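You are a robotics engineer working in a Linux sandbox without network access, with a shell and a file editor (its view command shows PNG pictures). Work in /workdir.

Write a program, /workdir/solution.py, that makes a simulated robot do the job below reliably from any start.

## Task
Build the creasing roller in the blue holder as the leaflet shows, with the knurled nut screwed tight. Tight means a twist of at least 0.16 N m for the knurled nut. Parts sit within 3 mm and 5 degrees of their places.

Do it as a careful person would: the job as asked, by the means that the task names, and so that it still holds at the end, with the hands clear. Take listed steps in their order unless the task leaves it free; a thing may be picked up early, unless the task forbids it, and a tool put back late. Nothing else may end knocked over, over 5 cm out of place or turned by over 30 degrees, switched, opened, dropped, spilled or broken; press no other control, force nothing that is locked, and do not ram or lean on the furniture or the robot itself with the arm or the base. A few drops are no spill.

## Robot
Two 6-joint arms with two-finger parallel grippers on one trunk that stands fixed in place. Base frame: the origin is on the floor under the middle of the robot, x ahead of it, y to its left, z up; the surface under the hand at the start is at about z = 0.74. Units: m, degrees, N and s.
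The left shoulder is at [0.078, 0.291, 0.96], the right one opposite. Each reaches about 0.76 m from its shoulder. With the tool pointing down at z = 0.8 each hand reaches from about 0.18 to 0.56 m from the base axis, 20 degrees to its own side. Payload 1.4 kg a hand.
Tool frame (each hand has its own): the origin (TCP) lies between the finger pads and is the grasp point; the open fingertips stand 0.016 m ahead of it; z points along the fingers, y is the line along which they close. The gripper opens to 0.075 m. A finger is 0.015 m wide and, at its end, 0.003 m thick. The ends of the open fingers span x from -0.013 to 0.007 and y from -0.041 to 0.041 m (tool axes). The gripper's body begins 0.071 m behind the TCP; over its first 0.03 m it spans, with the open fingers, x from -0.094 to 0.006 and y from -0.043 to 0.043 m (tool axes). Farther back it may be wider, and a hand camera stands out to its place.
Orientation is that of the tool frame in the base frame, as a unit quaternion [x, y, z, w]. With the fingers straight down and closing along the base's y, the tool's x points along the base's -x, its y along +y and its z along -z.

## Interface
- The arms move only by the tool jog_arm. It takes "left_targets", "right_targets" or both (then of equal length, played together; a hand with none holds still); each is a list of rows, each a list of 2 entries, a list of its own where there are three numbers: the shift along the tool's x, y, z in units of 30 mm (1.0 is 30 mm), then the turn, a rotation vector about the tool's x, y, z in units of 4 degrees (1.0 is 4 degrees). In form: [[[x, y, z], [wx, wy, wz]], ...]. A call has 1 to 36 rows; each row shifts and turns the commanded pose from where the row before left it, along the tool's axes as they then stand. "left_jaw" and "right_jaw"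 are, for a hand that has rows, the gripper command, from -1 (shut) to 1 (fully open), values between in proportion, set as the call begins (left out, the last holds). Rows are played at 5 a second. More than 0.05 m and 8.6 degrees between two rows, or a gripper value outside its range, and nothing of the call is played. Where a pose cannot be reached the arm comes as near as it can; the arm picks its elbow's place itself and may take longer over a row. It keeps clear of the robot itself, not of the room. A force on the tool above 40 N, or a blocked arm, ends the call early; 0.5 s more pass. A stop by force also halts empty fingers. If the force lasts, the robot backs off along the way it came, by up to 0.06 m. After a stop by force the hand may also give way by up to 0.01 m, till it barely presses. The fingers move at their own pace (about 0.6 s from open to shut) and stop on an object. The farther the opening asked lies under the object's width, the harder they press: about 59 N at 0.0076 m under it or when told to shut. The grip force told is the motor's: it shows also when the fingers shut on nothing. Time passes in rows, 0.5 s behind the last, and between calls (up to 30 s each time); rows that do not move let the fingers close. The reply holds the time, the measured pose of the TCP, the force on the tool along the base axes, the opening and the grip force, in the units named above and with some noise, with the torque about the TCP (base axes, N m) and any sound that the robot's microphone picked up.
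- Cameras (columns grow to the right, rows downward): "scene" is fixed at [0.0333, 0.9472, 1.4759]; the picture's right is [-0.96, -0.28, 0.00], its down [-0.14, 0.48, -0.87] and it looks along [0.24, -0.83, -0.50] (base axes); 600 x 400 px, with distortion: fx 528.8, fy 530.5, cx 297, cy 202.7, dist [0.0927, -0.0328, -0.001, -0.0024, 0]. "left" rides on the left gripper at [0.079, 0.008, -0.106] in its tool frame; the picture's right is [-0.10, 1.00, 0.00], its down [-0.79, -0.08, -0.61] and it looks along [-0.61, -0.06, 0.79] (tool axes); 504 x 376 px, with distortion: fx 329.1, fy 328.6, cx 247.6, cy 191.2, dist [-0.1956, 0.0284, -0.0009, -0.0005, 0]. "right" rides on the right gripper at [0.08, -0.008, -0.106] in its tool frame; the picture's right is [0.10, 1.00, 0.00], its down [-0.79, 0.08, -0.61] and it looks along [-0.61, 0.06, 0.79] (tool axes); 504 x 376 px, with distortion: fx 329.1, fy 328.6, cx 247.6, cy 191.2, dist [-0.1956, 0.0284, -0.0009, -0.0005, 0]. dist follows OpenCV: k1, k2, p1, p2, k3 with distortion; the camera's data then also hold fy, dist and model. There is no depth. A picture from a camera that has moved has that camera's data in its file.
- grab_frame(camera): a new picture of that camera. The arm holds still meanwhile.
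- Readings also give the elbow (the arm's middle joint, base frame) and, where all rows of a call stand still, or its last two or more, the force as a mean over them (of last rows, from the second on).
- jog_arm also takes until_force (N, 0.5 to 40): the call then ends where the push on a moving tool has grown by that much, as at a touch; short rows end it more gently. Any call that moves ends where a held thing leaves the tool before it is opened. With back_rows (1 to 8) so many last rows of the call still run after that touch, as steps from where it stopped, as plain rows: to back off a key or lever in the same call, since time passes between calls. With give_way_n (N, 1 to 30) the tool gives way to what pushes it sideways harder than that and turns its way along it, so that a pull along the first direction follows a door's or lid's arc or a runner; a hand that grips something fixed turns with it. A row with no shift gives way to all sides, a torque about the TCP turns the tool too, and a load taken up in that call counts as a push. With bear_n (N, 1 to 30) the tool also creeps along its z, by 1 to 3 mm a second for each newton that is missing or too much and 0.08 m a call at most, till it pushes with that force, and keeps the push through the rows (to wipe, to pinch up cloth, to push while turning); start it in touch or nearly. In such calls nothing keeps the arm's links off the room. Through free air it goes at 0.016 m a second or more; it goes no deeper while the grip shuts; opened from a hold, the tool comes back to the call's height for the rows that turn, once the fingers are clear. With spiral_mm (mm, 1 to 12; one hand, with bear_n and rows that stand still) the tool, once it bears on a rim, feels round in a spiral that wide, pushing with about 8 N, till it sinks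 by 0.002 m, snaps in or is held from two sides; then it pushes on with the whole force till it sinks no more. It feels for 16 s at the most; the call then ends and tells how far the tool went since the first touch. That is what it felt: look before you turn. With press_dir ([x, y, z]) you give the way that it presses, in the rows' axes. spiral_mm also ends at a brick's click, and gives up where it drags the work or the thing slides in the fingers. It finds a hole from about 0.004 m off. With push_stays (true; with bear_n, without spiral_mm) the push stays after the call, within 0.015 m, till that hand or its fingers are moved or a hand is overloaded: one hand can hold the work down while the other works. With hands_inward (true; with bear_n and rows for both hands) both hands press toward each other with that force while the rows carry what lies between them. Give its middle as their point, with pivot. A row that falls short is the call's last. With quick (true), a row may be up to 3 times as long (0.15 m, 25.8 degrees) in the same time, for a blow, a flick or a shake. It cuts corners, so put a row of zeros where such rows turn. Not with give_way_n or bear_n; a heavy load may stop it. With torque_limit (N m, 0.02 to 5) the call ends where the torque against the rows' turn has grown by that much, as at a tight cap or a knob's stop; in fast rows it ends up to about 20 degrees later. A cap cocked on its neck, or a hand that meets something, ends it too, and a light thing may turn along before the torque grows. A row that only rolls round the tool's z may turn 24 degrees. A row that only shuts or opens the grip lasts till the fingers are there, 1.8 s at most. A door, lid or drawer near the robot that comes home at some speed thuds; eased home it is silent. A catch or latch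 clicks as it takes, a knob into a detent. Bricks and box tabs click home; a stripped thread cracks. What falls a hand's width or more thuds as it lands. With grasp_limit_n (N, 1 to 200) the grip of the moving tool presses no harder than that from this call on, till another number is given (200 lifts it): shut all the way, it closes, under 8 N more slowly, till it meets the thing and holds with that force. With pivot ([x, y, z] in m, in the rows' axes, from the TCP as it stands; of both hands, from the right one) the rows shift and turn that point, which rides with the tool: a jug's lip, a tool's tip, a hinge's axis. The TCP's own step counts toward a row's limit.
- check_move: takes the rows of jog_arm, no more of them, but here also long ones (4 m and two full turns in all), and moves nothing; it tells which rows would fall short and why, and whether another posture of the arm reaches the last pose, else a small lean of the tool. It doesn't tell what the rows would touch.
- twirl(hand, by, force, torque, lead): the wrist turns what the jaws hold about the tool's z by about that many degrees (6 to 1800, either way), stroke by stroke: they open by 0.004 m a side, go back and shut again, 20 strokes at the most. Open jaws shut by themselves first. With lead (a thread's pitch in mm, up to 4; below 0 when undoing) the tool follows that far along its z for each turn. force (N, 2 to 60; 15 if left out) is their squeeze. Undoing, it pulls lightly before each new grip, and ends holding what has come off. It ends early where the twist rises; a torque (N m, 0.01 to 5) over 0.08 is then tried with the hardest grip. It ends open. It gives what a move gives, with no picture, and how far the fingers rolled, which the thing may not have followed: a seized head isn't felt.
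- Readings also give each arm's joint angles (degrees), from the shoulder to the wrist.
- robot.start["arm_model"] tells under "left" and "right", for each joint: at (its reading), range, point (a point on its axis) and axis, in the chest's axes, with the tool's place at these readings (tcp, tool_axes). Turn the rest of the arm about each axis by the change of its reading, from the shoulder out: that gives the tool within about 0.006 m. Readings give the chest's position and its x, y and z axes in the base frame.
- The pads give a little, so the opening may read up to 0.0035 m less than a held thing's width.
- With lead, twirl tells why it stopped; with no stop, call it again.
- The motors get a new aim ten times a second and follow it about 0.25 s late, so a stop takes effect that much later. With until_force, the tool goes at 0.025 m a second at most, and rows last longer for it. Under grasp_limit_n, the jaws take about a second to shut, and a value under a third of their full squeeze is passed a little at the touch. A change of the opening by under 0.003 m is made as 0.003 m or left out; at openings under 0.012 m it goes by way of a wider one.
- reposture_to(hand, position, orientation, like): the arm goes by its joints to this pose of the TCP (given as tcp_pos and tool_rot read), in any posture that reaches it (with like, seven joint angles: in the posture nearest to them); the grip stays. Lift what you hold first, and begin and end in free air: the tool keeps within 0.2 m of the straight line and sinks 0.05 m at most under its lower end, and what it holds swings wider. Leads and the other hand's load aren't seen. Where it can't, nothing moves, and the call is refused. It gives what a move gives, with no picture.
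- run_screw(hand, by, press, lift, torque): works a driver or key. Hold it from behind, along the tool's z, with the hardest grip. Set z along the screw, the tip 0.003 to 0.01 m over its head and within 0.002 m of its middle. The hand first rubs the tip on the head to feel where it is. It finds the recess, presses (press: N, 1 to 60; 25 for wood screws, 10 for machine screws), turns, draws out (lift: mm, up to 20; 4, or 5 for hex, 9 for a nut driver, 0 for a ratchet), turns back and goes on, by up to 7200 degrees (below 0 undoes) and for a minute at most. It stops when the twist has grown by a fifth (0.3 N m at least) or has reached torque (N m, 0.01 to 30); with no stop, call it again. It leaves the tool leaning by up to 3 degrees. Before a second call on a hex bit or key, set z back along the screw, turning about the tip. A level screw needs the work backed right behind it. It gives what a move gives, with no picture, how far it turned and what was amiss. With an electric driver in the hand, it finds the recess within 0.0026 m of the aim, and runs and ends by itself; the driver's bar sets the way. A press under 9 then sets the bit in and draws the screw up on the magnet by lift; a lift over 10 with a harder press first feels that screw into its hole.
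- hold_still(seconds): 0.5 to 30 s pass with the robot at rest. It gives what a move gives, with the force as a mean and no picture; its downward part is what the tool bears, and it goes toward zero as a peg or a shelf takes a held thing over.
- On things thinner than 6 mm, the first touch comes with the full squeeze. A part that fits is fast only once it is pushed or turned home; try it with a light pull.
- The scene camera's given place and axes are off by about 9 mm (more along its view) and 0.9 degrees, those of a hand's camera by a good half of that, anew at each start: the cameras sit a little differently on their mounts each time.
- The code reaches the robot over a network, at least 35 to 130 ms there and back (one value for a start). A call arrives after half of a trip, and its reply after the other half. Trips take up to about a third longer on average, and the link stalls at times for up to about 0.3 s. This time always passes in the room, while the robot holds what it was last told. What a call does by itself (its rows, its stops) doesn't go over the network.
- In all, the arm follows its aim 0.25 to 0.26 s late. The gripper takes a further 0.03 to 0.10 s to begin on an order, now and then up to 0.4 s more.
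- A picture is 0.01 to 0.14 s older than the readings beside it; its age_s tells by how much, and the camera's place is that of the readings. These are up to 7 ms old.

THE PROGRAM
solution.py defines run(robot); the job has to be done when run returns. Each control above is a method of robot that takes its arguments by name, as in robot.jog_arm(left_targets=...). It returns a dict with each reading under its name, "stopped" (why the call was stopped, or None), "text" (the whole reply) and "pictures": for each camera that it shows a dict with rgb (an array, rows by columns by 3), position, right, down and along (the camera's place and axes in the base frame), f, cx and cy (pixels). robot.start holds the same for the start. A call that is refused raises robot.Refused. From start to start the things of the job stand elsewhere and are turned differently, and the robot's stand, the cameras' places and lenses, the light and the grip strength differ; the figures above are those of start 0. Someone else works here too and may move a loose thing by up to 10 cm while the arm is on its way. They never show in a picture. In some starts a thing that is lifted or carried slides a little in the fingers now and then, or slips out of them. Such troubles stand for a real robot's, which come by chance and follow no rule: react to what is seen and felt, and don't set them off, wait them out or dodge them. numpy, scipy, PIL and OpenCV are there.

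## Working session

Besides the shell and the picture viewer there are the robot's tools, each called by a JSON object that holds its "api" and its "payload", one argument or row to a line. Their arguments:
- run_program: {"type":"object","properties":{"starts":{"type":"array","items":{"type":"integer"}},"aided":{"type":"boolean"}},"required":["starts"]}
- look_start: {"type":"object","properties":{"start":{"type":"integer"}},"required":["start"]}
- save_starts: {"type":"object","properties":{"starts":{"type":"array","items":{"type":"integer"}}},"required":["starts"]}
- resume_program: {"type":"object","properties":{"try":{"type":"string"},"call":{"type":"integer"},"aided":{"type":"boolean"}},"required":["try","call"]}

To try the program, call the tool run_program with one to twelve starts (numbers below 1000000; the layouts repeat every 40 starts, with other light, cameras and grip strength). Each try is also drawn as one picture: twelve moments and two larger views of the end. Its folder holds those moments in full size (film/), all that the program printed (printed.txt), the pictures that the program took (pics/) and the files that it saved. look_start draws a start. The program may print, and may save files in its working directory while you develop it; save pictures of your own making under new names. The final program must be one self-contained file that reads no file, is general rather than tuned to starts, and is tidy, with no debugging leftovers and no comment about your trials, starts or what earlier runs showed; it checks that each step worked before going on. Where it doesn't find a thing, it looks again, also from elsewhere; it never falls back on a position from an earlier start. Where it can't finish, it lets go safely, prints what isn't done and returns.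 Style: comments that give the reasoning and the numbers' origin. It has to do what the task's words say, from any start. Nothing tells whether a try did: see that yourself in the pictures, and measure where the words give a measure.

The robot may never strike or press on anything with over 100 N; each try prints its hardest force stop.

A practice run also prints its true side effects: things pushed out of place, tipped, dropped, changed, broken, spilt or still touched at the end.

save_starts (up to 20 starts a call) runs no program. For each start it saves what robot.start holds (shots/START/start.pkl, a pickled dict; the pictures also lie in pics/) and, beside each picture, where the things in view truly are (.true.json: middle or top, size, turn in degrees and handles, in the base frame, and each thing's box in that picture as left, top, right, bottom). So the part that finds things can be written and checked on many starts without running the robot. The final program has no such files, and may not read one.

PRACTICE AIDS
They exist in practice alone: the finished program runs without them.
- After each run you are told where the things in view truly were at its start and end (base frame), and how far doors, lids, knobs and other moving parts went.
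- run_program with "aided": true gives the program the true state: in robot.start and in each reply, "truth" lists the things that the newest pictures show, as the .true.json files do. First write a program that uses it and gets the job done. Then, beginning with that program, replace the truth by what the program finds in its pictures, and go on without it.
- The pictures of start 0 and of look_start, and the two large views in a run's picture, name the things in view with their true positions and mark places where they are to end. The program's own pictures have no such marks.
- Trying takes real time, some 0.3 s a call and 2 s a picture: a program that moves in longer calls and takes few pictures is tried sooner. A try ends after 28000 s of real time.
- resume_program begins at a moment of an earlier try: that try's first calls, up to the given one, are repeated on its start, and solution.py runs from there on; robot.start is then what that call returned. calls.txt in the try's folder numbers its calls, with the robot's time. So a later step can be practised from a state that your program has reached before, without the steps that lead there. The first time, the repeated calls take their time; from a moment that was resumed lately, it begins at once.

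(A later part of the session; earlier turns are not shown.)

```bash
cd /workdir; cat src/b_vision.py
```

```text
# ----------------------------------------------------------------------------------------
# Pictures.
# ----------------------------------------------------------------------------------------
class Camera:
    """A lens (OpenCV's model) and the pose from which it looks."""

    def __init__(self, picture):
        self.focal = np.array([picture["f"], picture["fy"]])
        self.centre = np.array([picture["cx"], picture["cy"]])
        self.dist = np.array(picture["dist"], float)
        self.pose = self.place(picture)

    @staticmethod
    def place(picture):
        return pose(picture["position"], squared([picture[k] for k in ("right", "down", "along")]))

    def distort(self, flat):
        k1, k2, p1, p2, k3 = self.dist
        x, y = flat[..., 0], flat[..., 1]
        r2 = x * x + y * y
        k = 1 + r2 * (k1 + r2 * (k2 + r2 * k3))
        return np.stack([x * k + 2 * p1 * x * y + p2 * (r2 + 2 * x * x),
                         y * k + 2 * p2 * x * y + p1 * (r2 + 2 * y * y)], -1)

    def project(self, points):
        """Pixels of points. What is far outside the view stays outside the picture."""
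        local = (points - self.pose[:3, 3]) @ self.pose[:3, :3]
        flat = local[..., :2] / np.maximum(local[..., 2:], 1e-3)
        flat /= np.maximum(np.linalg.norm(flat, axis=-1, keepdims=True) / 1.5, 1)
        return self.distort(flat) * self.focal + self.centre

    def slope(self, points):
        """Pixels per metre for a shift of each point along the base's axes (n x 2 x 3)."""
        pixels = self.project(points[:, None] + 1e-6 * np.eye(4, 3))
        return (pixels[:, :3] - pixels[:, 3:]).transpose(0, 2, 1) / 1e-6

    def ray(self, pixels):
        seen = (np.asarray(pixels, float) - self.centre) / self.focal
        flat = seen.copy()
        for _ in range(15):
            flat += seen - self.distort(flat)
        return np.concatenate([flat, np.ones_like(flat[..., :1])], -1) @ self.pose[:3, :3].T

    def at_height(self, pixels, z):
        ray = self.ray(pixels)
        return self.pose[:3, 3] + ray * (z - self.pose[2, 3]) / ray[..., 2:]


def sample(image, pixels):
    """The image's values at pixels, by linear interpolation."""
    at = [pixels[..., 1], pixels[..., 0]]
    if image.ndim == 2:
        return ndimage.map_coordinates(image, at, order=1, mode="nearest")
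    return np.stack([sample(image[..., c], pixels) for c in range(image.shape[2])], -1)


# Each tint is a test on (green, blue, light) as Photo.tones has them. The mat's green is 0.2.
TINTS = {
    "mat": lambda g, b, l: (g > 0.13) & (g < 0.32) & (abs(b) < 0.35),
    "gold": lambda g, b, l: (g > 0.2) & (b < -0.7),
    "red": lambda g, b, l: (g < -0.18) & (b < -0.5),
    "black": lambda g, b, l: (abs(g) < 0.08) & (abs(b + 0.05) < 0.22) & (l < -0.3),
    "grey": lambda g, b, l: (abs(g) < 0.08) & (abs(b + 0.08) < 0.22),
    "blue": lambda g, b, l: (abs(g) < 0.11) & (b > 0.14),
    "wood": lambda g, b, l: (abs(g - 0.03) < 0.11) & (b < -0.33),
}


def has_tint(tones, tint):
    return TINTS[tint](tones[..., 0], tones[..., 1], tones[..., 2])


class Photo:
    """One picture of a hand camera, with the searches that are run on it."""

    def __init__(self, picture):
        self.camera = Camera(picture)
        rgb = picture["rgb"].astype(np.float32)
        # Edges are read in linear light, where blur doesn't push them toward the dark side.
        self.linear = cv2.GaussianBlur((rgb / 255) ** 2.2, (0, 0), 0.6)
        # Ratios of colours do not change with shade; taken against the mat's own, they
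        # do not change with the light or the camera's cast either.
        red, green, blue = np.log(cv2.GaussianBlur(rgb, (0, 0), 0.6) + 6).transpose(2, 0, 1)
        self.tones = np.dstack([green - (red + blue) / 2, blue - red,
                                np.max([red, green, blue], 0)])
        mat = has_tint(self.tones, "mat")
        if mat.any():
            self.tones[..., 1:] -= np.median(self.tones[mat], 0)[1:]
        self.free = np.ones(mat.shape, np.uint8)
        self.free[:3] = self.free[-3:] = self.free[:, :3] = self.free[:, -3:] = 0

    def without(self, points, margin=7):
        """The same picture, with the hull of these points left out of all searches."""
        rest, hull = copy(self), cv2.convexHull(self.camera.project(points).round().astype(np.int32))
        rest.free = cv2.polylines(cv2.fillPoly(self.free.copy(), [hull], 0), [hull], True, 0, margin)
        return rest

    def shows(self, points):
        return sample(self.free, self.camera.project(points)) > 0

    def plan(self, z, low, high, cell=0.001):
        """The picture laid onto the level z: points, their tones, and which are in view."""
        xs, ys = (np.arange(a, b, cell) for a, b in zip(low, high))
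        points = np.stack(np.broadcast_arrays(xs[:, None], ys[None], z), -1)
        u, v = self.camera.project(points).astype(np.float32).transpose(2, 0, 1)
        return (points, cv2.remap(self.tones, u, v, cv2.INTER_LINEAR),
                cv2.remap(self.free, u, v, cv2.INTER_NEAREST) > 0)

    def edges(self, pixels, normals, reach, rising=False):
        """Offset (px) and strength of the edge nearest to each pixel, along its normal.

        Where rising is true, only an edge from dark to bright counts.
        """
        steps = np.arange(-reach - 1, reach + 1.01, 0.5)
        profile = sample(self.linear, pixels[:, None] + steps[:, None] * normals[:, None])
        profile *= 116 / (profile.mean((1, 2), keepdims=True) + 1e-3) ** 0.55   # in grey levels
        change, steps = profile[:, 2:] - profile[:, :-2], steps[1:-1]
        strength = np.where(np.reshape(rising, (-1, 1)), np.maximum(change.sum(2) / np.sqrt(3), 0),
                            np.linalg.norm(change, axis=2))
        best = np.argmax((strength * np.exp(-0.5 * (steps / (reach + 0.5)) ** 2))[:, 1:-1], 1) + 1
        rows = np.arange(len(best))
        for _ in range(2):
            uphill = np.sign(strength[rows, best + 1] - strength[rows, best - 1]).astype(int)
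            uphill *= strength[rows, best + uphill] > strength[rows, best]
            best = np.clip(best + uphill, 1, len(steps) - 2)
        a, b, c = (strength[rows, best + k] for k in (-1, 0, 1))
        return steps[best] + 0.25 * np.clip((a - c) / np.minimum(a - 2 * b + c, -1e-6), -1, 1), b

    def fit(self, outline, usual, spread, reaches, rising=False, guess=None):
        """Fits an outline to the picture's edges, within ever fewer pixels of reach.

        outline(values) gives points and the directions in which the edge runs at them,
        counterclockwise round the shape. Returns the values, the share of points that lie
        on an edge, and for each point the edge's pixel, its normal and whether it counts.
        """
        values = np.array(usual if guess is None else guess, float)
        prior = np.diag(1 / np.square(spread))
        for reach in reaches:
            points, along = outline(values)
            pixels = self.camera.project(points)
            normals = unit((self.camera.project(points + 1e-5 * along) - pixels)[:, ::-1] * (-1, 1))
            offsets, strength = self.edges(pixels, normals, reach, rising)
            usable = (sample(self.free, pixels) > 0) & (strength > 1.5)
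            slope = np.stack([((self.camera.project(outline(values + step)[0]) - pixels) * normals)
                              .sum(1) / 1e-6 for step in 1e-6 * np.eye(len(values))], 1)
            trust = usable * np.minimum(strength / (np.median(strength) + 1e-6), 1) / 0.3 ** 2
            weights = trust
            for _ in range(6):
                change = np.linalg.solve(slope.T * weights @ slope + prior,
                                         slope.T * weights @ offsets + prior @ (usual - values))
                misfit = offsets - slope @ change
                weights = trust / (1 + (misfit / (0.25 * reach)) ** 2)
            values = values + change
        good = usable & (abs(misfit) < 0.7)
        return Fit(values, good.mean(), pixels + offsets[:, None] * normals, normals, good)

    def fit_bore(self, place, radius):
        """A dark round hole in a level face; the values are its shift (x, y) and its radius."""
        spokes = circle(1.0, count=40)
        return self.fit(lambda v: (place + (v[0], v[1], 0) + v[2] * spokes, np.cross(UP, spokes)),
                        (0, 0, radius), (0.005, 0.005, 0.003), (3, 2, 1.5), rising=True)


Fit = namedtuple("Fit", "values support pixels normals good")
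# What one picture says of one thing: its kind, the pixel of its top's middle, its yaw, and
# measurements that each put a point of it on a line through a pixel, within sigma pixels.
Sighting = namedtuple("Sighting", "kind middle yaw points pixels normals sigma")
WORKPLACE = ((0.14, -0.50), (0.76, 0.50))
BORE_LEVEL = TABLE + 0.017      # about the top of most rings


def grey_kind(photo, pixel, bore):
    """Tells the long spacer, the collar and the nut apart by the size of rim and bore."""
    eye, middle = photo.camera.pose[:3, 3], photo.camera.at_height(pixel, BORE_LEVEL)
    # The rim is read where no wall of the ring shows beyond it: on its far half.
    spokes = circle(1.0, count=32)
    spokes = spokes[spokes @ (middle - eye) > 0]
    radii = np.arange(0.010, 0.020, 0.0001)
    profile = sample(photo.linear, photo.camera.project(middle + radii[:, None, None] * spokes))
    change = np.median(np.linalg.norm(np.gradient(profile, axis=0), axis=2), 1)
    rim = radii[np.argmax(ndimage.gaussian_filter1d(change, 3))]
    # Glare widens the rim and narrows the bore alike, so their sum is good to 2 %. It shifts
    # the edges by under 0.1 px, but by up to 0.8 px where the face is burnt out.
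    face = sample(photo.linear, photo.camera.project(middle + circle(0.0095)))
    usual, spread = (0.3, 0.3) if np.median(face.min(1)) > 0.88 else (0.0, 0.1)
    pixel_size = abs(np.linalg.det(photo.camera.slope(middle[None])[0, :, :2])) ** -0.5
    misfits = []
    for kind in (LONG_SPACER, COLLAR, NUT):
        scale = (eye[2] - TABLE - kind.height) / (eye[2] - BORE_LEVEL)
        size = (rim + bore) * scale / (kind.radius + kind.bore)
        glare = ((rim - bore) * scale / size - kind.radius + kind.bore) / 2 / pixel_size
        misfits.append((np.hypot(np.log(size) / 0.022, (glare - usual) / spread), kind))
    (best, kind), (second, _) = sorted(misfits)[:2]
    return kind if best < min(4.0, second - 2.0) else None


def find_rings(photo):
    """Rings that lie flat: a dark bore in a face of one tint."""
    points, tones, seen = photo.plan(BORE_LEVEL, *WORKPLACE)
    light = cv2.GaussianBlur(tones[..., 2], (0, 0), 1.2)
    around = np.zeros((21, 21), np.uint8)
    spokes = circle(9.5, count=12)[:, :2].round().astype(int)   # mm: on every ring's face
    around[tuple((spokes + 10).T)] = 1
    score = ((cv2.erode(light, around) - cv2.GaussianBlur(light, (0, 0), 1.6))
             * cv2.erode(seen.astype(np.uint8), around, borderValue=0))
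    found, eye = [], photo.camera.pose[2, 3]
    largest = LONG_SPACER.bore * (eye - BORE_LEVEL) / (eye - TABLE - LONG_SPACER.height)
    for cell in np.argwhere((score > 0.15) & (score == cv2.dilate(score, np.ones((15, 15))))):
        face = tones[tuple((cell + spokes).T)]
        tint = next((t for t in ("gold", "red", "black", "grey")
                     if has_tint(np.median(face, 0), t)), None)
        if tint is None or face[:, 0].std() > 0.07:
            continue
        guess = points[tuple(cell)]
        # The spindle's flange looks like a ring too, but it has no mat round it.
        beyond = sample(photo.tones, photo.camera.project(guess + circle(0.029)))
        if has_tint(beyond, "mat").mean() < 0.25:
            continue
        # From close by, the tall spacer's bore looks much larger than the others.
        bore = max((photo.fit_bore(guess, radius) for radius in (0.0058, largest)),
                   key=lambda fit: fit.support)
        if bore.support < 0.8 or not 0.0035 < bore.values[2] < 1.15 * largest:
            continue
        pixel = photo.camera.project(guess + (*bore.values[:2], 0))
        kind = ({"gold": CREASING_WHEEL, "red": SHORT_SPACER, "black": FEED_WHEEL}.get(tint)
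                or grey_kind(photo, pixel, bore.values[2]))
        if kind:
            found.append(Sighting(kind, pixel, 0.0, np.array([(TABLE + kind.height) * UP] * 2),
                                  np.array([pixel] * 2), np.eye(2), np.full(2, 0.13)))
    return found


def top_circles(kind, glare):
    """The rim and the bore of a ring's top, or the rim of the spindle's flange."""
    radii = [kind.face + glare] + [kind.bore - glare] * (kind is not SPINDLE)
    return np.vstack([circle(radius, kind.height, 40) for radius in radii])


def slid(values, pivot):
    """The pose of a shift, and of a swing about the line along y through a pivot."""
    return pose(pivot + values[:3], turn((0, values[3], 0))) @ pose(-pivot)


def fit_top(photo, kind, frame, spread, guess, pivot=np.zeros(3)):
    """Fits those circles. The values are as for slid, and last what glare adds to the face."""
    def outline(values):
        now, points = frame @ slid(values, pivot), top_circles(kind, values[4])
        return apply(now, points), unit(np.cross(points, UP)) @ now[:3, :3].T

    # On its near side, the flange is brighter than its own wall, whose foot is an edge too.
    toward = unit(apply(inverse(frame), photo.camera.pose[:3, 3]) * (1, 1, 0))
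    rising = kind is SPINDLE and circle(1.0, count=40) @ toward > 0.4
    return photo.fit(outline, np.zeros(5), (*spread, 0.00005), (3, 3, 2, 1.5), rising, guess)


def find_top(photo, kind, frame, height=1e-5):
    """The same for an upright thing up to 12 mm beside a frame, and about height off its level.

    Returns None unless the circles stand out.
    """
    shifts = grid(0.012, 0.0005)
    on, off = (sample(photo.tones, photo.camera.project(
        apply(frame, shifts[:, None] + top_circles(kind, step)[::2]))) for step in (-0.0007, 0.0007))
    contrast = np.tanh(np.linalg.norm(on - off, axis=2) / 0.15).mean(1)
    best = np.argmax(contrast - 0.1 * np.linalg.norm(shifts, axis=1) / 0.012)
    fit = fit_top(photo, kind, frame, (0.01, 0.01, height, 1e-4), (*shifts[best], 0, 0))
    photo.contrast = contrast[best]  # DEV
    return fit


def square(half, z, count):
    """Points along a square's sides, clear of its corners, and the sides' directions."""
    side = np.stack([np.full(count, half), np.linspace(-0.75, 0.75, count) * half,
                     np.full(count, z)], 1)
    quarters = [turn(k * np.pi / 2 * UP) for k in range(4)]
    return (np.vstack([side @ q.T for q in quarters]),
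            np.repeat([q[:, 1] for q in quarters], count, 0))


def placed(place):
    return pose((place[0], place[1], 0), turn(place[2] * UP))


def box_outline(kind):
    z = TABLE + kind.height
    parts = [square(kind.half, z, 12)] + [square(SOCKET, z, 6)] * (kind is HOLDER)
    return [np.vstack(both) for both in zip(*parts)]


def trace_box(photo, kind, place, known):
    """Fits the square top of the holder or the block, from a place that is nearly right."""
    model, along = box_outline(kind)

    # The fourth value lets the outline grow: the camera's height may be off.
    def outline(v):
        return apply(placed(v), model * (1 + v[3], 1 + v[3], 1)), along @ turn(v[2] * UP).T

    fit = photo.fit(outline, (*place, 0), (0.005, 0.005, 0.1, 0.003 if known else 0.03),
                    (5, 2.5, 1.5))
    good, shown = fit.good, photo.shows(outline(fit.values)[0])
    sides = good[:48].reshape(4, 12).sum(1) >= 5
    if not (sides[::2].any() and sides[1::2].any()) or good.sum() < 0.7 * shown.sum():
        return None
    frame, z = placed(fit.values), TABLE + kind.height
    face = apply(frame, square(kind.half - 0.005, z, 6)[0])
    face = sample(photo.tones, photo.camera.project(face[photo.shows(face)]))
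    if len(face) < 6 or has_tint(face, kind.tint).mean() < 0.7:
        return None
    if not known:
        # Without a place to go by, it must show nearly whole, with its socket or the spindle.
        middle = sample(photo.tones, photo.camera.project(apply(frame, circle(0.004, z))))
        odd = np.linalg.norm(middle - np.median(face, 0), axis=1).mean()
        if shown.mean() < 0.75 or sides.sum() < 3 or odd < 0.25 or abs(fit.values[3]) > 0.08:
            return None
    return Sighting(kind, photo.camera.project(apply(frame, z * UP)), fit.values[2], model[good],
                    fit.pixels[good], fit.normals[good], np.full(good.sum(), 0.45))


def find_box(photo, kind):
    """Searches patches of the right tint for a square with edges all round and an odd middle."""
    z, size = TABLE + kind.height, round(1000 * kind.half)
    points, tones, seen = photo.plan(z, *WORKPLACE, cell=0.002)
    tinted = (has_tint(tones, kind.tint) & seen).astype(np.float32)
    # The top fills its own square, and little of its tint lies well outside that.
    fill = cv2.blur(tinted, (size, size)) - 1.5 * cv2.blur(tinted, (3 * size, 3 * size))
    peaks = np.argwhere((fill > 0.3) & (fill == cv2.dilate(fill, np.ones((size, size)))))
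    for peak in sorted(map(tuple, peaks), key=lambda cell: -fill[cell])[:4]:
        spots, tones, seen = photo.plan(z, points[peak][:2] - 0.09, points[peak][:2] + 0.09)
        tinted = has_tint(tones, kind.tint) & seen
        if not tinted.any():
            continue
        rims = np.sqrt(sum(np.square(g).sum(2) for g in np.gradient(tones, axis=(0, 1))))
        rims = cv2.GaussianBlur(np.minimum(rims / 0.06, 1) * seen, (0, 0), 1.2)
        odd = np.minimum(np.linalg.norm(tones - np.median(tones[tinted], 0), axis=2) / 0.4, 1)
        middles = np.mgrid[56:126:2, 56:126:2].reshape(2, -1).T
        best = (0, None)
        for yaw in np.radians(np.arange(-45, 45, 4)):
            score = 0
            for image, comb, weight in ((rims, box_outline(kind)[0], 1.0),
                                        (tinted, square(kind.half - 0.004, 0, 6)[0], 1.0),
                                        (odd * seen, circle(0.004, count=8), 0.5)):
                cells = middles[:, None] + (1000 * comb @ turn(yaw * UP).T)[:, :2].round().astype(int)
                score = score + weight * image[cells[..., 0], cells[..., 1]].mean(1)
            best = max(best, (score.max(), (*spots[tuple(middles[np.argmax(score)])][:2], yaw)))
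        sighting = trace_box(photo, kind, best[1], known=False)
        if sighting:
            return sighting
    return None


def find_fingertip(photo, expected):
    """The pixel of a fingertip's near corner, where it stands out against the mat."""
    u, v = expected.round().astype(int)
    tones = cv2.GaussianBlur(photo.tones[v - 32:v + 50, u - 32:u + 32], (0, 0), 0.8)
    labels = ndimage.label((tones[..., 0] < 0.12) & (tones[..., 2] < -0.15))[0]
    rising = labels[-1][labels[-1] > 0]
    if not rising.size:
        return None
    rows, columns = np.nonzero(labels == np.bincount(rising).argmax())
    top = rows.min()
    tip = np.array([columns[rows <= top + 2].mean() + u - 32, top + v - 32])
    beside = sample(photo.tones, tip + [(0, -6), (-9, 0), (9, 0), (-12, 5), (12, 5)])
    if top < 3 or (rows == top + 5).sum() > 13 or not has_tint(beside, "mat").all():
        return None
    for _ in range(2):
        tip[1] -= photo.edges(tip + [(-1, 0), (0, 0), (1, 0)],
                              np.tile([0.0, -1], (3, 1)), 3, True)[0].mean()
        out = np.repeat([(-1.0, 0), (1.0, 0)], 2, 0)
        flanks = photo.edges(tip + [(-4, 3), (-4, 4), (4, 3), (4, 4)], out, 3, True)[0]
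        tip[0] += flanks @ out[:, 0] / 4
    return tip


def find_tip(photo, place):
    """The spindle's tip near a place: the far half of its end, and the thread's two flanks."""
    away = np.append(unit(place[:2] - photo.camera.pose[:2, 3]), 0)
    across = np.cross(UP, away)
    angles = np.radians([-90] * 10 + list(range(-57, 60, 6)) + [90] * 10)[:, None]
    out = np.cos(angles) * away + np.sin(angles) * across
    flank = np.linspace(0.016, 0.003, 10)
    depth = np.r_[flank, [0] * 20, flank[::-1]][:, None]
    model = place + np.where(depth, THREAD_RADIUS, END_RADIUS) * out - depth * UP
    along = np.vstack([[UP] * 10, np.cross(UP, out[10:30]), [-UP] * 10])
    shifts = grid(0.004, 0.0004)
    inner, outer = (sample(photo.tones, photo.camera.project(model + shifts[:, None] + side * out))
                    for side in (-0.0007, 0.0007))
    # Steel has no green in it, which tells the tip from the mat whatever its shade.
    score = (np.tanh(np.linalg.norm((inner - outer) * (3, 1, 1), axis=2) / 0.3)
             - np.tanh(abs(inner[..., 0]) / 0.15))
    shift = shifts[np.argmax(score.mean(1))]
    fit = photo.fit(lambda v: (model + (*v, 0), along), shift[:2], (0.002, 0.002), (2.5, 1.5))
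    if fit.good[10:30].sum() < 13 or fit.support < 0.6:
        return None
    # The camera may be off in height as well, so on the line of sight the nearest point counts.
    shift = np.append(fit.values, 0)
    ray = unit(place + shift - photo.camera.pose[:3, 3])
    return place + shift - (shift @ ray) * ray
```

```bash
cd /workdir; cat src/c_map.py
```

```text
# ----------------------------------------------------------------------------------------
# The map: where things lie and what the arms' errors are, fitted together to all pictures.
# ----------------------------------------------------------------------------------------
class Mark:
    """A thing at one place. When it is moved, it gets a new mark."""

    def __init__(self, kind, index):
        self.kind, self.slot = kind, slice(index, index + 3)
        self.seen = 0
        self.gone = False


# slack is the part of the joints' errors that is new in each picture.
View = namedtuple("View", "name angles levers slack camera sightings")


class Map:
    SLACK = np.radians(0.03)    # what the arm's model leaves unexplained, per joint
    FINGERTIPS = np.array([(0.006, side * (WIDE / 2 + 0.0015), 0.016) for side in (-1, 1)])

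    def __init__(self, start):
        self.arms = arms = {name: Kinematics(start, name) for name in ("left", "right")}
        self.slots = {name: slice(i * Kinematics.COUNT, (i + 1) * Kinematics.COUNT)
                      for i, name in enumerate(arms)}
        self.spread = np.tile(Kinematics.SPREAD, len(arms))
        self.prior = np.concatenate([arm.usual for arm in arms.values()])
        self.values = self.prior.copy()
        self.links = {name: arm.flawed(arm.usual) for name, arm in arms.items()}
        self.views, self.marks = [], []
        self.tips = {name: ([], []) for name in arms}
        self.lens = {name: Camera(start["pictures"][name]) for name in arms}

    def errors(self, name):
        return self.values[self.slots[name]]

    def place(self, mark):
        return self.values[mark.slot]

    def seat(self, name):
        """The camera's true pose in the tool frame."""
        return self.arms[name].seat @ nudge(self.errors(name)[Kinematics.SEAT])

    def aim(self, view):
        """Sets the view's camera to its true pose; returns how the errors move it."""
        view.camera.pose, slope = self.arms[view.name].camera(self.errors(view.name), view)
        return slope

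    def misfit(self, view):
        """The view's misfits (px), and their slopes by the values and by its slack."""
        motion, pairs = self.aim(view), view.sightings
        counts = [len(s.points) for _, s in pairs]
        points = np.vstack([apply(placed(self.place(m)), s.points) for m, s in pairs])
        pixels = np.vstack([s.pixels for _, s in pairs])
        normals = np.vstack([s.normals for _, s in pairs])
        misfit = ((pixels - view.camera.project(points)) * normals).sum(1)
        by_point = np.einsum("ni,nij->nj", normals, view.camera.slope(points))
        by_arm = np.hstack([-by_point,
                            np.cross(by_point, points - view.camera.pose[:3, 3])]) @ motion
        slope = np.zeros((len(misfit), len(self.values)))
        slope[:, self.slots[view.name]] = by_arm
        for (mark, _), end, count in zip(pairs, np.cumsum(counts), counts):
            rows = slice(end - count, end)
            spoke = points[rows, :2] - self.place(mark)[:2]
            x, y = by_point[rows, :2].T
            slope[rows, mark.slot] = np.stack([x, y, y * spoke[:, 0] - x * spoke[:, 1]], 1)
        return misfit, slope, by_arm[:, 5:36:6]

    def note_fingertips(self, name, photo):
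        self.lens[name].pose = self.arms[name].seat
        for found, pixel in zip(self.tips[name], self.lens[name].project(self.FINGERTIPS)):
            tip = find_fingertip(photo, pixel)
            if tip is not None:
                found.append(tip)

    def tip_misfit(self, name):
        """The open fingertips in the picture tie the camera to the hand that carries it."""
        camera, points = self.lens[name], self.FINGERTIPS
        camera.pose = self.seat(name)
        misfit = np.array([np.median(found, 0) for found in self.tips[name]]) - camera.project(points)
        by_point = camera.slope(points)
        by_turn = np.cross(by_point, (points - camera.pose[:3, 3])[:, None])
        slope = np.zeros((4, len(self.values)))
        slope[:, self.slots[name]][:, Kinematics.SEAT] = np.concatenate(
            [-by_point @ camera.pose[:3, :3], by_turn @ camera.pose[:3, :3]], 2).reshape(4, 6)
        return misfit.ravel(), slope

    def refine(self, tolerance):
        """One Gauss-Newton step, with each view's slack eliminated.

        Misfits of more than about three times the tolerance (px) count for little.
        """
        normal = np.diag(self.spread ** -2)
        pull = (self.prior - self.values) / self.spread ** 2
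        for name, tips in self.tips.items():
            if all(tips):
                misfit, slope = self.tip_misfit(name)
                normal += slope.T @ slope / 0.3 ** 2
                pull += slope.T @ misfit / 0.3 ** 2
        follow = []
        for view in filter(lambda v: v.sightings, self.views):
            misfit, slope, by_slack = self.misfit(view)
            sigma = np.concatenate([s.sigma for _, s in view.sightings])
            weights = 1 / sigma ** 2 / (1 + (misfit / 3) ** 2 / (sigma ** 2 + tolerance ** 2)) ** 2
            own = np.linalg.inv(by_slack.T * weights @ by_slack + np.eye(6) / self.SLACK ** 2)
            shared = by_slack.T * weights @ slope
            own_pull = by_slack.T * weights @ misfit - view.slack / self.SLACK ** 2
            normal += slope.T * weights @ slope - shared.T @ own @ shared
            pull += slope.T * weights @ misfit - shared.T @ own @ own_pull
            follow.append((view, own @ own_pull, own @ shared))
        step = np.linalg.solve(normal, pull)
        self.values += step
        self.links = {name: arm.flawed(self.errors(name)) for name, arm in self.arms.items()}
        for view, alone, shared in follow:
            view.slack[:] += alone - shared @ step

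    def mark(self, kind, place):
        """A new mark at (x, y, yaw). Things cannot overlap, so what was marked there is gone."""
        for other in self.marks:
            if other.kind is not HOLDER and np.linalg.norm((self.place(other) - place)[:2]) < 0.024:
                other.gone = True
        self.marks.append(Mark(kind, len(self.values)))
        self.values, self.prior = np.append(self.values, place), np.append(self.prior, place)
        self.spread = np.append(self.spread, (0.1, 0.1, 1.0))
        return self.marks[-1]

    def pair(self, view, sighting, reach):
        """Books a sighting on the nearest mark of its kind within reach, or on a new one."""
        place = view.camera.at_height(sighting.middle, TABLE + sighting.kind.height)[:2]
        near = [(np.linalg.norm(self.place(m)[:2] - place), m) for m in self.marks
                if m.kind is sighting.kind and not m.gone]
        distance, mark = min(near, key=lambda both: both[0], default=(np.inf, None))
        if distance >= reach:
            mark = self.mark(sighting.kind, (*place, sighting.yaw))
        # A square looks the same every quarter turn.
        quarters = round((sighting.yaw - self.place(mark)[2]) / (np.pi / 2))
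        view.sightings.append(
            (mark, sighting._replace(points=apply(spun(90 * quarters), sighting.points))))
        mark.seen += 1

    def spots(self, mark):
        """Points on a thing's top, clear of its edges and of its middle."""
        kind = mark.kind
        radius = 0.7 * kind.half if isinstance(kind, Box) else (kind.face + kind.bore) / 2
        return np.append(self.place(mark)[:2], TABLE + kind.height) + circle(radius)

    def share(self, photo, mark, tint):
        """How much of a thing's top has a tint in a picture."""
        return has_tint(sample(photo.tones, photo.camera.project(self.spots(mark))), tint).mean()

    def note_bare(self, view, photo):
        """Marks at which the picture shows bare mat are gone."""
        for mark in self.marks:
            if (mark.kind is not HOLDER and all(mark is not m for m, _ in view.sightings)
                    and photo.shows(self.spots(mark)).all() and self.share(photo, mark, "mat") > 0.6):
                mark.gone = True

    def calibrate(self, shots, search):
        """The first fit, from (photo, view) pairs taken while the errors were unknown."""
        # The same thing may show centimetres apart at first, so only its kind tells which it
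        # is; the two creasing wheels have to wait for the second round.
        self.views = [view for _, view in shots]
        for reach, tolerances in ((np.inf, (30, 30, 10, 3, 3, 1, 1)), (0.012, (3, 3, 1, 1)),
                                  (0.003, (1, 0, 0))):
            count = len(self.arms) * Kinematics.COUNT
            self.values, self.prior, self.spread = (
                numbers[:count] for numbers in (self.values, self.prior, self.spread))
            self.marks = []
            for photo, view in shots:
                view.sightings.clear()
                self.aim(view)
                for sighting in search(photo):
                    if reach < 1 or sighting.kind is not CREASING_WHEEL:
                        self.pair(view, sighting, reach)
                if reach < 0.01:
                    self.note_bare(view, photo)
            for tolerance in tolerances:
                self.refine(tolerance)
        for view in self.views:
            self.aim(view)

    def strays(self, view):
        """The view's (mark, sighting) pairs that are more than a pixel off."""
        if not view.sightings:
            return []
        ends = np.cumsum([len(sighting.points) for _, sighting in view.sightings])
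        return [pair for pair, misfit in zip(view.sightings, np.split(self.misfit(view)[0], ends))
                if np.sqrt(np.mean(misfit ** 2)) > 1.0]

    def add(self, view, photo, sightings):
        """Takes in a later picture."""
        self.views.append(view)
        for sighting in sightings:
            self.pair(view, sighting, 0.015)
        for tolerance in (2, 0.5, 0):
            self.refine(tolerance)
        # What won't fit its mark has been moved a little, unless it is the fixed holder.
        for stray in self.strays(view):
            note("  stray", stray[0].kind.name)
            view.sightings[:] = [pair for pair in view.sightings if pair is not stray]
            if stray[0].kind is not HOLDER:
                self.pair(view, stray[1]._replace(yaw=self.place(stray[0])[2]), 0)
        self.aim(view)
        self.note_bare(view, photo)
```

```bash
cd /workdir; cat src/d_motion.py
```

```text
# ----------------------------------------------------------------------------------------
# Moving a hand to true poses.
# ----------------------------------------------------------------------------------------
STILL = [[0, 0, 0], [0, 0, 0]]
GAIN = 0.7      # each move scatters by about 0.4 mm, so a miss is not taken out in full


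def line(a, b, step=0.02, angle=6.0):
    """Poses along the straight way from a to b, both included."""
    six = gap(a, b)
    count = max(np.linalg.norm(six[:3]) / step, np.degrees(np.linalg.norm(six[3:])) / angle, 1)
    return [moved(a, six * t) for t in np.linspace(0, 1, int(np.ceil(count)) + 1)]


def hand_balls(opening):
    """Balls (x, y, z, radius) in the tool frame that cover fingers, gripper and camera."""
    fingers = []
    for side in (-1, 1):
        end, base = finger_corners(opening, side).reshape(2, 2, 2, 3)
        for up, across in product(np.linspace(0, 1, 8), np.linspace(0, 1, 8)):
            level = end + up * (base - end)
            fingers.extend(level[0] + across * (level[1] - level[0]))
    rail = [(x, y, -0.078, 0.007) for x, y in product(np.linspace(-0.087, 0, 7),
                                                      np.linspace(-0.04, 0.04, 7))]
    stalk = [(x, 0, -0.128, 0.014) for x in (0.0, 0.02, 0.04, 0.06)]
    return np.vstack([np.c_[fingers, np.zeros(len(fingers))], rail, stalk,
                      [(0.083, 0, -0.122, 0.028), (-0.044, 0, -0.115, 0.036)]])


def carried(frame, balls):
    return np.c_[apply(frame, balls[:, :3]), balls[:, 3]]


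def balls_round(kind):
    return np.c_[np.vstack([circle(kind.radius), circle(kind.radius, kind.height)]), np.zeros(48)]


class Held:
    """A thing in the fingers: the tool's pose in its frame, and the opening that it gives."""

    def __init__(self, kind, grip, width):
        self.kind, self.grip, self.width = kind, grip, width

    def measure(self, photo, tool, standing):
        """Brings the grip up to date with a picture; says whether the thing shows as it should."""
        frame, pad = tool @ inverse(self.grip), apply(self.grip, PAD)
        # Where it was just gripped, its size in the picture tells how deep it sits.
        fit = find_top(photo, self.kind, frame, 0.001 if standing else 1e-5)
        if not standing and np.linalg.norm(fit.values[:2]) > 0.0003:
            # A picture hardly tells a slide down from one toward the camera, but weight makes
            # a thing slide down, by some millimetres, and swing by some degrees on the pads.
            fit = fit_top(photo, self.kind, frame, (0.0006, 0.0006, 0.003, 0.06), fit.values, pad)
        self.last = fit.values * (1e3, 1e3, 1e3, 57.3, 1e3), fit.support  # DEV
        if fit.support < 0.5:
            return False
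        self.grip = inverse(slid(fit.values, pad)) @ self.grip
        return True


class Hand:
    """One arm. All poses here are true ones, on the map; the readings stay inside."""

    def __init__(self, robot, name, chart):
        self.robot, self.name, self.chart, self.arm = robot, name, chart, chart.arms[name]
        self.side = 1 if name == "left" else -1
        self.angles, self.play, self.slack = self.arm.zero, np.zeros(6), np.zeros(6)
        self.held = None
        self.misreads = []          # the tool by each picture, seen from the tool as read
        self.read(robot.start)

    def read(self, reply):
        self.reply = reply
        self.opening = reply[self.name + "_opening"]
        *vector, scalar = unit(np.array(reply[self.name + "_tool_rot"]))
        rotation = turn(2 * np.arctan2(np.linalg.norm(vector), scalar) * unit(np.array(vector)))
        # The joint angles are rounded to 0.1 degrees, nearly 1 mm; the tool's place is finer.
        rounded = np.radians(reply[self.name + "_joint angles"])[self.arm.joints]
        self.reading = pose(reply[self.name + "_tcp_pos"], rotation)
        misread = np.median(self.misreads or [np.zeros(3)], 0)
        angles = self.arm.solve(self.reading @ pose(misread), rounded)[0]
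        # A motor that turns back first crosses its joint's play.
        width = abs(Kinematics.USUAL[Kinematics.PLAY]) + np.radians(0.02)
        self.play = np.clip(self.play + (angles - self.angles) / width, -1, 1)
        self.angles = angles
        return reply

    def true_angles(self, angles):
        return angles + self.arm.levers(angles, self.play) @ self.chart.errors(self.name) + self.slack

    def frames(self, angles):
        """Where the joints and the tool truly are when these angles are read."""
        return self.arm.chain(self.true_angles(angles), self.chart.links[self.name])

    def tool(self, angles):
        return self.frames(angles)[6]

    @property
    def pose(self):
        return self.tool(self.angles)

    @property
    def load(self):
        """Balls in the tool frame round what the fingers hold."""
        if self.held is None:
            return np.zeros((0, 4))
        return carried(inverse(self.held.grip), balls_round(self.held.kind))

    def reach(self, target, guess, caution=1.0):
        """Joint angles for a true pose, or None if they come near a joint's end."""
        angles, reached = self.arm.solve(target, guess, self.tool)
        if not reached:
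            return None
        both = np.array([angles, self.true_angles(angles)])
        # The straighter the elbow, the farther it is off its reading and the less it follows it.
        read, true = both[:, 2] - Kinematics.STRAIGHT
        steady = min(read, true) > np.radians(6 + 8 * caution) and (
            abs(true - read) < (0.9 - 0.35 * caution) * np.tan(min(read, 1.5)))
        room = caution * np.radians([6, 6, 6, 4, 6, 4])
        inside = np.all((both > self.arm.low + room) & (both < self.arm.high - room))
        return angles if steady and inside else None

    def bearing(self, place):
        """Direction of a place from the shoulder, in degrees."""
        return np.degrees(np.arctan2(*(np.asarray(place)[:2] - self.arm.shoulder[:2])[::-1]))

    def balls(self, angles, shape):
        """Balls round the hand, its wrist and its forearm at these joint angles."""
        frames = self.frames(angles)
        elbow, wrist, knuckle, roll = frames[2:6, :3, 3]
        limb = [(elbow + wrist) / 2, wrist, knuckle, 1.6 * knuckle - 0.6 * roll, roll]
        return np.vstack([carried(frames[6], shape), np.c_[limb, np.full(5, 0.045)]])

    def jog(self, rows, **options):
        """Plays rows, 36 to a call; says whether they all ran."""
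        for first in range(0, len(rows), 36):
            reply = self.read(self.robot.jog_arm(
                **{self.name + "_targets": rows[first:first + 36]}, **options))
            if reply["stopped"]:
                note("  stopped:", reply["stopped"])
            if self.held and (self.opening < self.held.width - 0.005
                              or "left the tool" in (reply["stopped"] or "")):
                kind, self.held = self.held.kind, None
                raise Slipped(self, kind)
            if reply["stopped"] or "out of reach" in reply["text"]:
                return False
        return True

    def jog_through(self, stops, **options):
        """Runs through joint angles; the first is where the command now stands."""
        way = stops[:1]
        for a, b in zip(stops, stops[1:]):
            way += list(np.linspace(a, b, int(abs(b - a).max() / np.radians(8)) + 2)[1:])
        tools = [self.arm.chain(angles)[6] for angles in way]
        steps = [inverse(a) @ b for a, b in zip(tools, tools[1:])]
        rows = [[(s[:3, 3] / 0.03).tolist(), (np.degrees(turn_vector(s[:3, :3])) / 4).tolist()]
                for s in steps]
        # After a brisk move the arm needs a moment more to come to rest.
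        rests = min(1 + int(abs(way[-1] - way[-2]).max() / np.radians(1.5)), 3)
        return self.jog(rows + [STILL] * rests, **options)

    def follow(self, poses, **options):
        """Runs through true poses; the first is where the command now stands."""
        way = [self.angles]
        for target in poses:
            way.append(self.arm.solve(target, way[-1], self.tool)[0])
        return self.jog_through(way[1:], **options)

    def slide(self, target, step=0.02, **options):
        return self.follow(line(self.pose, target, step), **options)

    def settle(self, target, across=0.0005, along=0.001, tries=6):
        """Creeps up on a pose. The joints stick, so each try adds what is still missing."""
        for _ in range(tries):
            miss = gap(self.pose, target)
            if (np.hypot(*miss[:2]) < across and abs(miss[2]) < along
                    and np.linalg.norm(miss[3:]) < np.radians(0.6)):
                return
            if not self.slide(moved(self.pose, GAIN * miss)):
                return

    def sink(self, target, step=0.004, push=0.009):
        """Goes down to a pose in short calls; returns how far above it the hand came to rest.

        In free air the hand trails its command by up to 5 mm. Where it trails by more than
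        push, it bears on something, with about 1 N for each further millimetre.
        """
        lag = 0.0
        while True:
            before = self.pose
            miss = gap(before, target)
            if miss[2] > -0.0007:
                return -miss[2]
            if lag > push:
                self.slide(raised(before, lag - 0.004))
                return -miss[2]
            shift = GAIN * miss
            shift[2] = max(miss[2] - 0.0005, -step)
            if not self.slide(moved(before, shift), max(step / 3, 0.002)):
                return -gap(self.pose, target)[2]
            lag += gap(before, self.pose)[2] - shift[2]

    def feel(self, width):
        """Bears down on a rim and spirals till what it holds sinks into the hole."""
        self.jog([STILL] * 3, bear_n=6, spiral_mm=1000 * width, press_dir=(-self.pose[2, :3]).tolist())

    def jaws(self, opening):
        self.held = None
        self.jog([STILL], **{self.name + "_jaw": float(np.clip(2 * opening / WIDE - 1, -1, 1))})

    def photo(self):
        """A new picture, and its view for the map."""
        photo = Photo(self.robot.grab_frame(camera=self.name)["pictures"][self.name])
        tool = photo.camera.pose @ inverse(self.arm.seat)
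        self.misreads.append(apply(inverse(self.reading), tool[:3, 3]))
        self.angles = self.arm.solve(tool, self.angles)[0]
        view = View(self.name, self.angles, self.arm.levers(self.angles, self.play),
                    self.slack.copy(), photo.camera, [])
        self.chart.aim(view)
        return photo, view

    def past_fingers(self, photo):
        """The picture without the fingers and the gripper's body."""
        body = np.array(list(product((0.006, -0.09), (-0.07, 0.07), (-0.064, -0.1))))
        for part in (finger_corners(self.opening, -1), finger_corners(self.opening, 1), body):
            photo = photo.without(apply(self.tool_in(photo), part))
        return photo

    def tool_in(self, photo):
        return photo.camera.pose @ inverse(self.chart.seat(self.name))


# An upright obstacle: a rectangle about a frame's origin, widened by a radius, up to top.
Post = namedtuple("Post", "frame half radius top")
# The robot's own shelf, and the wall on its right.
FIXTURES = [Post(pose(), (0.165, 0.44), 0.0, 0.855), Post(pose((0, -1, 0)), (2, 0.46), 0.0, 2.0)]
LEAFLET_TOP, LEAFLET_LEAN = 1.01, np.radians(28)


def bare_mat(photos):
    """Points on the table, 5 mm apart, and how much bare mat lies round each (m)."""
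    mat = False
    for photo in photos:
        points, tones, seen = photo.plan(TABLE, (0.15, -0.6), (0.9, 0.6), 0.005)
        mat = mat | ndimage.binary_opening(has_tint(tones, "mat") & seen, np.ones((2, 2)))
    return points, 0.005 * ndimage.distance_transform_edt(mat)


def leaflet_front(points, bare):
    """(y, x) along the foot of the leaflets: where a wide stretch without mat begins."""
    covered = ndimage.binary_opening(bare == 0, np.ones((14, 16)))      # larger than any part
    covered[points[..., 0] < 0.529], covered[-1] = False, True
    front = points[np.argmax(covered, 0), 0, 0] - 0.005
    return points[0, :, 1], ndimage.minimum_filter1d(front, 5)


def clearance(balls, posts, front):
    """How near these balls come to anything that stands on the table."""
    x, y, z, radius = balls.T
    edge = np.interp(y, *front)
    nearest = np.maximum((edge - x) * np.cos(LEAFLET_LEAN) + (z - TABLE) * np.sin(LEAFLET_LEAN),
                         z - LEAFLET_TOP)
    for post in posts:
        outside = abs(apply(inverse(post.frame), balls[:, :3])[:, :2]) - post.half
        beside = (np.linalg.norm(np.maximum(outside, 0), axis=1) + np.minimum(outside.max(1), 0)
                  - post.radius)
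        above = z - post.top
        nearest = np.minimum(nearest, np.where((beside > 0) & (above > 0), np.hypot(beside, above),
                                               np.maximum(beside, above)))
    return (nearest - radius).min()
```

```bash
cd /workdir; cat src/e_job.py
```

```text
# ----------------------------------------------------------------------------------------
# The bench: looking it over, getting about on it, choosing grips.
# ----------------------------------------------------------------------------------------
# The left hand's views (x, y, yaw, tilt); the right hand's are their mirror images. Together
# they show all of the mat within reach about three times, from varied postures.
SURVEY = ((0.28, 0.18, -15, 0), (0.44, 0.18, -15, 10), (0.40, 0.12, -75, 10),
          (0.40, 0.36, -90, -10), (0.32, 0.12, 45, 0), (0.40, 0.0, 75, -20),
          (0.44, 0.24, 90, -20))
SURVEY_LEVEL = 0.97             # the fingertips pass 5 cm over the spindle
PARKING = (0.25, 0.38, 1.0)
HANDY = (0.31, 0.0)             # both hands reach here with ease
HOLDER_TOP = TABLE + 0.034
TIP_LEVEL = HOLDER_TOP - FOOT + TIP
SPINDLE_GRIP = TIP - 0.058      # on the smooth shaft, with the tip clear of the gripper's body
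NUT_OPENING = 0.043


def holding(tilt, height):
    """The tool's pose in the frame of an upright thing that it holds at this height."""
    return pose(height * UP - leaning(tilt) @ PAD, leaning(tilt))


def holding_ring(kind, tilt, spare=0.0025):
    """The same for a ring, with the fingers' lowest corner at least spare over its bottom."""
    slant = np.radians(abs(tilt))
    return holding(tilt, max(spare + 0.005 * np.cos(slant) + 0.006 * np.sin(slant),
                             kind.height / 2))


# pick and place are the yaws (degrees) of the thing's frame where it is taken and put.
Plan = namedtuple("Plan", "cost hand tilt grip opening pick place")


class Bench:
    def __init__(self, robot):
        self.chart = Map(robot.start)
        self.hands = [Hand(robot, name, self.chart) for name in self.chart.arms]
        self.mat = None
        self.front = ((0.0,), (0.53,))      # till the leaflets are seen, they may be that near
        self.holder = None
        self.in_block = True
        self.built = []                     # (radius, top) of what stands in the holder

    # -- Looking ---------------------------------------------------------------------------

    def marks(self, kind):
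        """Where things of a kind were seen and not missed since, the best known first."""
        return sorted((m for m in self.chart.marks if m.kind is kind and not m.gone),
                      key=lambda m: -m.seen)

    def frame(self, mark, z=TABLE):
        return raised(placed(self.chart.place(mark)), z)

    def axis(self, z):
        """The point of the mounted spindle at a level."""
        return self.frame(self.holder, z)[:3, 3]

    def shoot(self, hand):
        photo, view = hand.photo()
        if hand.opening > WIDE - 0.0004:
            self.chart.note_fingertips(hand.name, photo)
        return photo, view

    def search(self, photo):
        boxes = []
        # Under the roller, too little of the holder shows to go by.
        for kind in (BLOCK,) if self.built else (HOLDER, BLOCK):
            known = self.marks(kind)[:1] if self.holder else []
            box = known and trace_box(photo, kind, self.chart.place(known[0]), known=True)
            if not box and not (known and kind is HOLDER):
                box = find_box(photo, kind)
            boxes += [box] if box else []
        return boxes + find_rings(photo)

    def look(self, hand):
        """Takes a picture and brings the map and the hand's own pose up to date with it."""
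        photo, view = self.shoot(hand)
        rest, bottom = hand.past_fingers(photo), HOLDER_TOP
        if hand.held:
            rest = rest.without(carried(hand.tool_in(photo), hand.load)[:, :3], 15)
        for radius, top in self.built:
            rest = rest.without(apply(self.frame(self.holder, 0),
                                      np.vstack([circle(radius, bottom), circle(radius, top)])))
            bottom = top
        self.chart.add(view, rest, self.search(rest))
        hand.slack = view.slack
        return photo

    def lookouts(self, swing=0):
        return [(hand, spun(hand.side * yaw + swing, (x, hand.side * y, SURVEY_LEVEL))
                 @ pose(rotation=leaning(tilt)))
                for hand in self.hands for x, y, yaw, tilt in SURVEY]

    def survey(self):
        shots = []
        for swing in (0, 15):
            for hand, target in self.lookouts(swing):
                if hand.reach(target, hand.arm.zero) is not None:
                    self.travel(hand, target)
                    photo, view = self.shoot(hand)
                    shots.append((hand.past_fingers(photo), view))
            self.chart.calibrate(shots, self.search)
            if self.marks(HOLDER):
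                break
        else:
            raise Trouble("the holder is nowhere to be seen")
        self.holder = self.marks(HOLDER)[0]
        self.mat = bare_mat([photo for photo, _ in shots])
        self.front = leaflet_front(*self.mat)

    def find(self, kind, near):
        """A mark for a thing. If it has none, the views that show near best come first."""
        def offside(lookout):
            eye = lookout[1] @ lookout[0].arm.seat
            return -unit(np.append(near[:2], TABLE) - eye[:3, 3]) @ eye[:3, 2]

        for hand, target in sorted(self.lookouts(), key=offside) + self.lookouts(-15):
            if self.marks(kind):
                break
            if hand.reach(target, hand.arm.zero) is not None:
                note("  hunting", kind.name, hand.name)
                hand.jaws(WIDE)
                self.travel(hand, target)
                self.look(hand)
        if not self.marks(kind):
            raise Trouble("the %s is nowhere to be seen" % kind.name)
        return self.marks(kind)[0]

    def sight(self, hand, mark):
        """Looks for a thing at its mark; returns the mark it has now, or None if it's away."""
        photo = self.look(hand)
        for other, _ in self.chart.views[-1].sightings:
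            if (other.kind is mark.kind and
                    np.linalg.norm((self.chart.place(other) - self.chart.place(mark))[:2]) < 0.005):
                return other
        # Shade or a flat view may hide its outline; its tint still shows that it is there.
        if not mark.gone and self.chart.share(photo, mark, mark.kind.tint) > 0.5:
            return mark
        note("  not there", mark.kind.name, self.chart.place(mark))
        mark.gone = True
        return None

    # -- Getting about ---------------------------------------------------------------------

    def posts(self, but=None, spindle=True):
        posts = list(FIXTURES)
        for mark in self.chart.marks:
            if mark.gone or mark is but:
                continue
            frame, kind = self.frame(mark, 0), mark.kind
            if isinstance(kind, Ring):
                posts.append(Post(frame, (0, 0), kind.radius, TABLE + kind.height))
                continue
            posts.append(Post(frame, (kind.half, kind.half), 0, TABLE + kind.height))
            if kind is BLOCK and self.in_block:
                posts.append(Post(frame, (0, 0), SHAFT_RADIUS, TABLE + kind.height - FOOT + TIP))
            if kind is HOLDER:
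                # Its ears run along y, whichever quarter turn the mark has.
                quarters = round(self.chart.place(mark)[2] / (np.pi / 2))
                posts.append(Post(frame @ spun(-90 * quarters), (0.012, 0.052), 0, TABLE + 0.012))
                posts += [Post(frame, (0, 0), radius, top) for radius, top in self.built if spindle]
        return posts

    def overhead(self, hand, angles):
        """Angles that bring the hand and its load high above all, drawn in as reach needs."""
        tool = hand.tool(angles)
        lowest = carried(tool, np.vstack([hand_balls(WIDE), hand.load]))[:, 2].min()
        tool = raised(tool, max(0.935 - lowest, 0))
        inward = np.append(unit(hand.arm.shoulder[:2] - tool[:2, 3]), 0)
        for pull in np.arange(0, 0.3, 0.02):
            found = hand.reach(pose(pull * inward) @ tool, angles)
            if found is not None:
                return [found]
        return []

    def route(self, hand, goal):
        """The way through joint angles to a goal: straight if that is clear, else over the top."""
        shape, posts = np.vstack([hand_balls(hand.opening), hand.load]), self.posts()
        start = hand.angles
        rise, sink = (self.overhead(hand, angles) for angles in (start, goal))

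        def room(angles):
            balls = hand.balls(angles, shape)
            return min(clearance(balls, posts, self.front), balls[:, 2].min() - TABLE)

        enough = min(0.018, 0.8 * room(start), 0.8 * room(goal))
        options = []
        for stops in ([], sink, rise, rise + sink):
            stops, way = [start, *stops, goal], [start]
            for a, b in zip(stops, stops[1:]):
                # Even steps of at most 3 cm and 6 degrees of the tool.
                tools = [hand.arm.chain(a + t * (b - a))[6] for t in np.linspace(0, 1, 7)]
                count = 6 * max(max(np.linalg.norm(g[:3]) / 0.03, np.linalg.norm(g[3:]) / 0.105)
                                for g in map(gap, tools, tools[1:]))
                way += list(np.linspace(a, b, int(count) + 2)[1:])
            options.append((min(room(q) for a, b in zip(way, way[1:])
                                for q in ((a + b) / 2, b)), way))
            if options[-1][0] >= enough:
                break
        least, way = max(options, key=lambda option: option[0])
        if least < min(enough, 0.004) - 0.001:
            raise Trouble("no clear way for the %s hand" % hand.name)
        return way

    def travel(self, hand, target):
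        for other in self.hands:
            if other is not hand:
                self.park(other)
        self.drive(hand, target)

    def drive(self, hand, target):
        goal = hand.reach(target, hand.arm.zero, 0.4)
        if goal is None:
            raise Trouble("a place is out of the %s hand's reach" % hand.name)
        hand.slack = np.zeros(6)
        for _ in range(3):
            if hand.jog_through(self.route(hand, goal)):
                return
            hand.slide(raised(hand.pose, 0.02))
        raise Trouble("the %s arm was stopped on its way" % hand.name)

    def park(self, hand):
        target = pose(np.multiply(PARKING, (1, hand.side, 1)), leaning(0))
        if np.linalg.norm(gap(hand.pose, target)[:3]) > 0.04:
            self.drive(hand, target)

    # -- Choosing a grip -------------------------------------------------------------------

    def stance(self, hand, frame, grip, lifts, opening, posts):
        """The cost of working at these heights over a frame with this grip; None if it can't."""
        angles, shape, room = hand.arm.zero, hand_balls(opening), 1.0
        for lift in lifts:
            angles = hand.reach(raised(frame, lift) @ grip, angles)
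            if angles is None:
                return None
            room = min(room, clearance(hand.balls(angles, shape), posts, self.front))
        if room < 0.003:
            return None
        # A bent elbow and a wrist near its middle place the hand best.
        elbow = min(angles[2], hand.true_angles(angles)[2])
        return (max(0.015 - room, 0) / 0.004 + (angles[5] / 1.2) ** 2
                + max(np.radians(50) - elbow, 0) / 0.2)

    def plan_spindle(self, block):
        source = self.frame(block, TABLE + BLOCK.height - FOOT)
        socket = self.frame(self.holder, HOLDER_TOP - FOOT)
        plans = []
        for hand, tilt in product(self.hands, (15, 25, 35, 45, 55)):
            grip = holding(tilt, SPINDLE_GRIP)
            # The foot fits the socket every quarter turn.
            for yaw in range(0, 90, 15):
                both = []
                for frame, but in ((source, block), (socket, None)):
                    ahead = hand.bearing(frame[:3, 3]) - np.degrees(turn_vector(frame[:3, :3])[2])
                    first = yaw + 90 * np.floor((ahead - yaw) / 90)
                    options = [(self.stance(hand, frame @ spun(a), grip, (0.045, 0), 0.05,
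                                            self.posts(but)), a) for a in (first, first + 90)]
                    both += sorted((cost, a) for cost, a in options if cost is not None)[:1]
                if len(both) == 2:
                    plans.append(Plan(both[0][0] + both[1][0] + tilt / 15, hand, tilt, grip, 0.05,
                                      both[0][1], both[1][1]))
        return min(plans, key=lambda plan: plan.cost, default=None)

    def best_stance(self, hand, place, grip, lifts, opening, posts):
        """(cost, yaw) of the best way to turn the hand about a round thing, or None."""
        best = None
        for offset in (0, 15, -15, 30, -30, 45, -45, 60, -60, 75, -75, 90, -90, 105, -105):
            if best and best[0] < (np.radians(abs(offset)) / 1.2) ** 2:
                break
            yaw = hand.bearing(place) + offset
            cost = self.stance(hand, spun(yaw, place), grip, lifts, opening, posts)
            if cost is not None and (best is None or cost < best[0]):
                best = (cost, yaw)
        return best

    def plan_ring(self, mark, goal, lifts, tilts):
        """The cheapest hand and tilt that take a ring from its mark to a goal, or None."""
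        kind, best = mark.kind, None
        # Among close neighbours the fingers open less far.
        for opening in (2 * kind.radius + 0.02, 2 * kind.radius + 0.009):
            for tilt, hand in product(tilts, self.hands):
                grip, cost = holding_ring(kind, tilt), abs(tilt - 10) / 10
                if best and best.cost < cost:
                    continue
                place = self.best_stance(hand, goal, grip, lifts, opening, self.posts(mark, False))
                pick = place and self.best_stance(hand, self.frame(mark)[:3, 3], grip, (0.05, 0),
                                                  opening, self.posts(mark))
                if pick and (best is None or cost + pick[0] + place[0] < best.cost):
                    best = Plan(cost + pick[0] + place[0], hand, tilt, grip, opening, pick[1], place[1])
            if best:
                break
        return best

    def plan_strokes(self):
        """The hand and grip that turn the nut farthest in one go, and the first and last yaw."""
        options, tip, posts = [], self.axis(TIP_LEVEL), self.posts(spindle=False)
        for hand, tilt in product(self.hands, range(10, 45, 5)):
            grip, ends = holding_ring(NUT, tilt, 0.0045), []
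            for way in (1, -1):
                yaws = hand.bearing(tip) + way * np.arange(0, 91, 6)
                fits = [self.stance(hand, spun(yaw, tip), grip, (-NUT_ENTRY,), NUT_OPENING, posts)
                        is not None for yaw in yaws]
                ends.append(yaws[max((fits + [False]).index(False) - 1, 0)])
            options.append((ends[0] - ends[1] - 2 * tilt, hand, grip, *ends))
        return max(options, key=lambda option: (option[3] - option[4] >= 48, option[0]))[1:]

    def free_spot(self, near):
        """The place on the mat nearest to near that has room for a ring and the fingers."""
        points, bare = self.mat
        spots = points[bare > 0.035]
        posts = self.posts()
        for spot in spots[np.argsort(np.linalg.norm(spots[:, :2] - near[:2], axis=1))][::3]:
            if (clearance(np.array([[*spot, 0.0]]), posts, self.front) > 0.055
                    and np.linalg.norm(spot - self.axis(TABLE)) > 0.11):
                return spot
        raise Trouble("there is no room on the mat")
```

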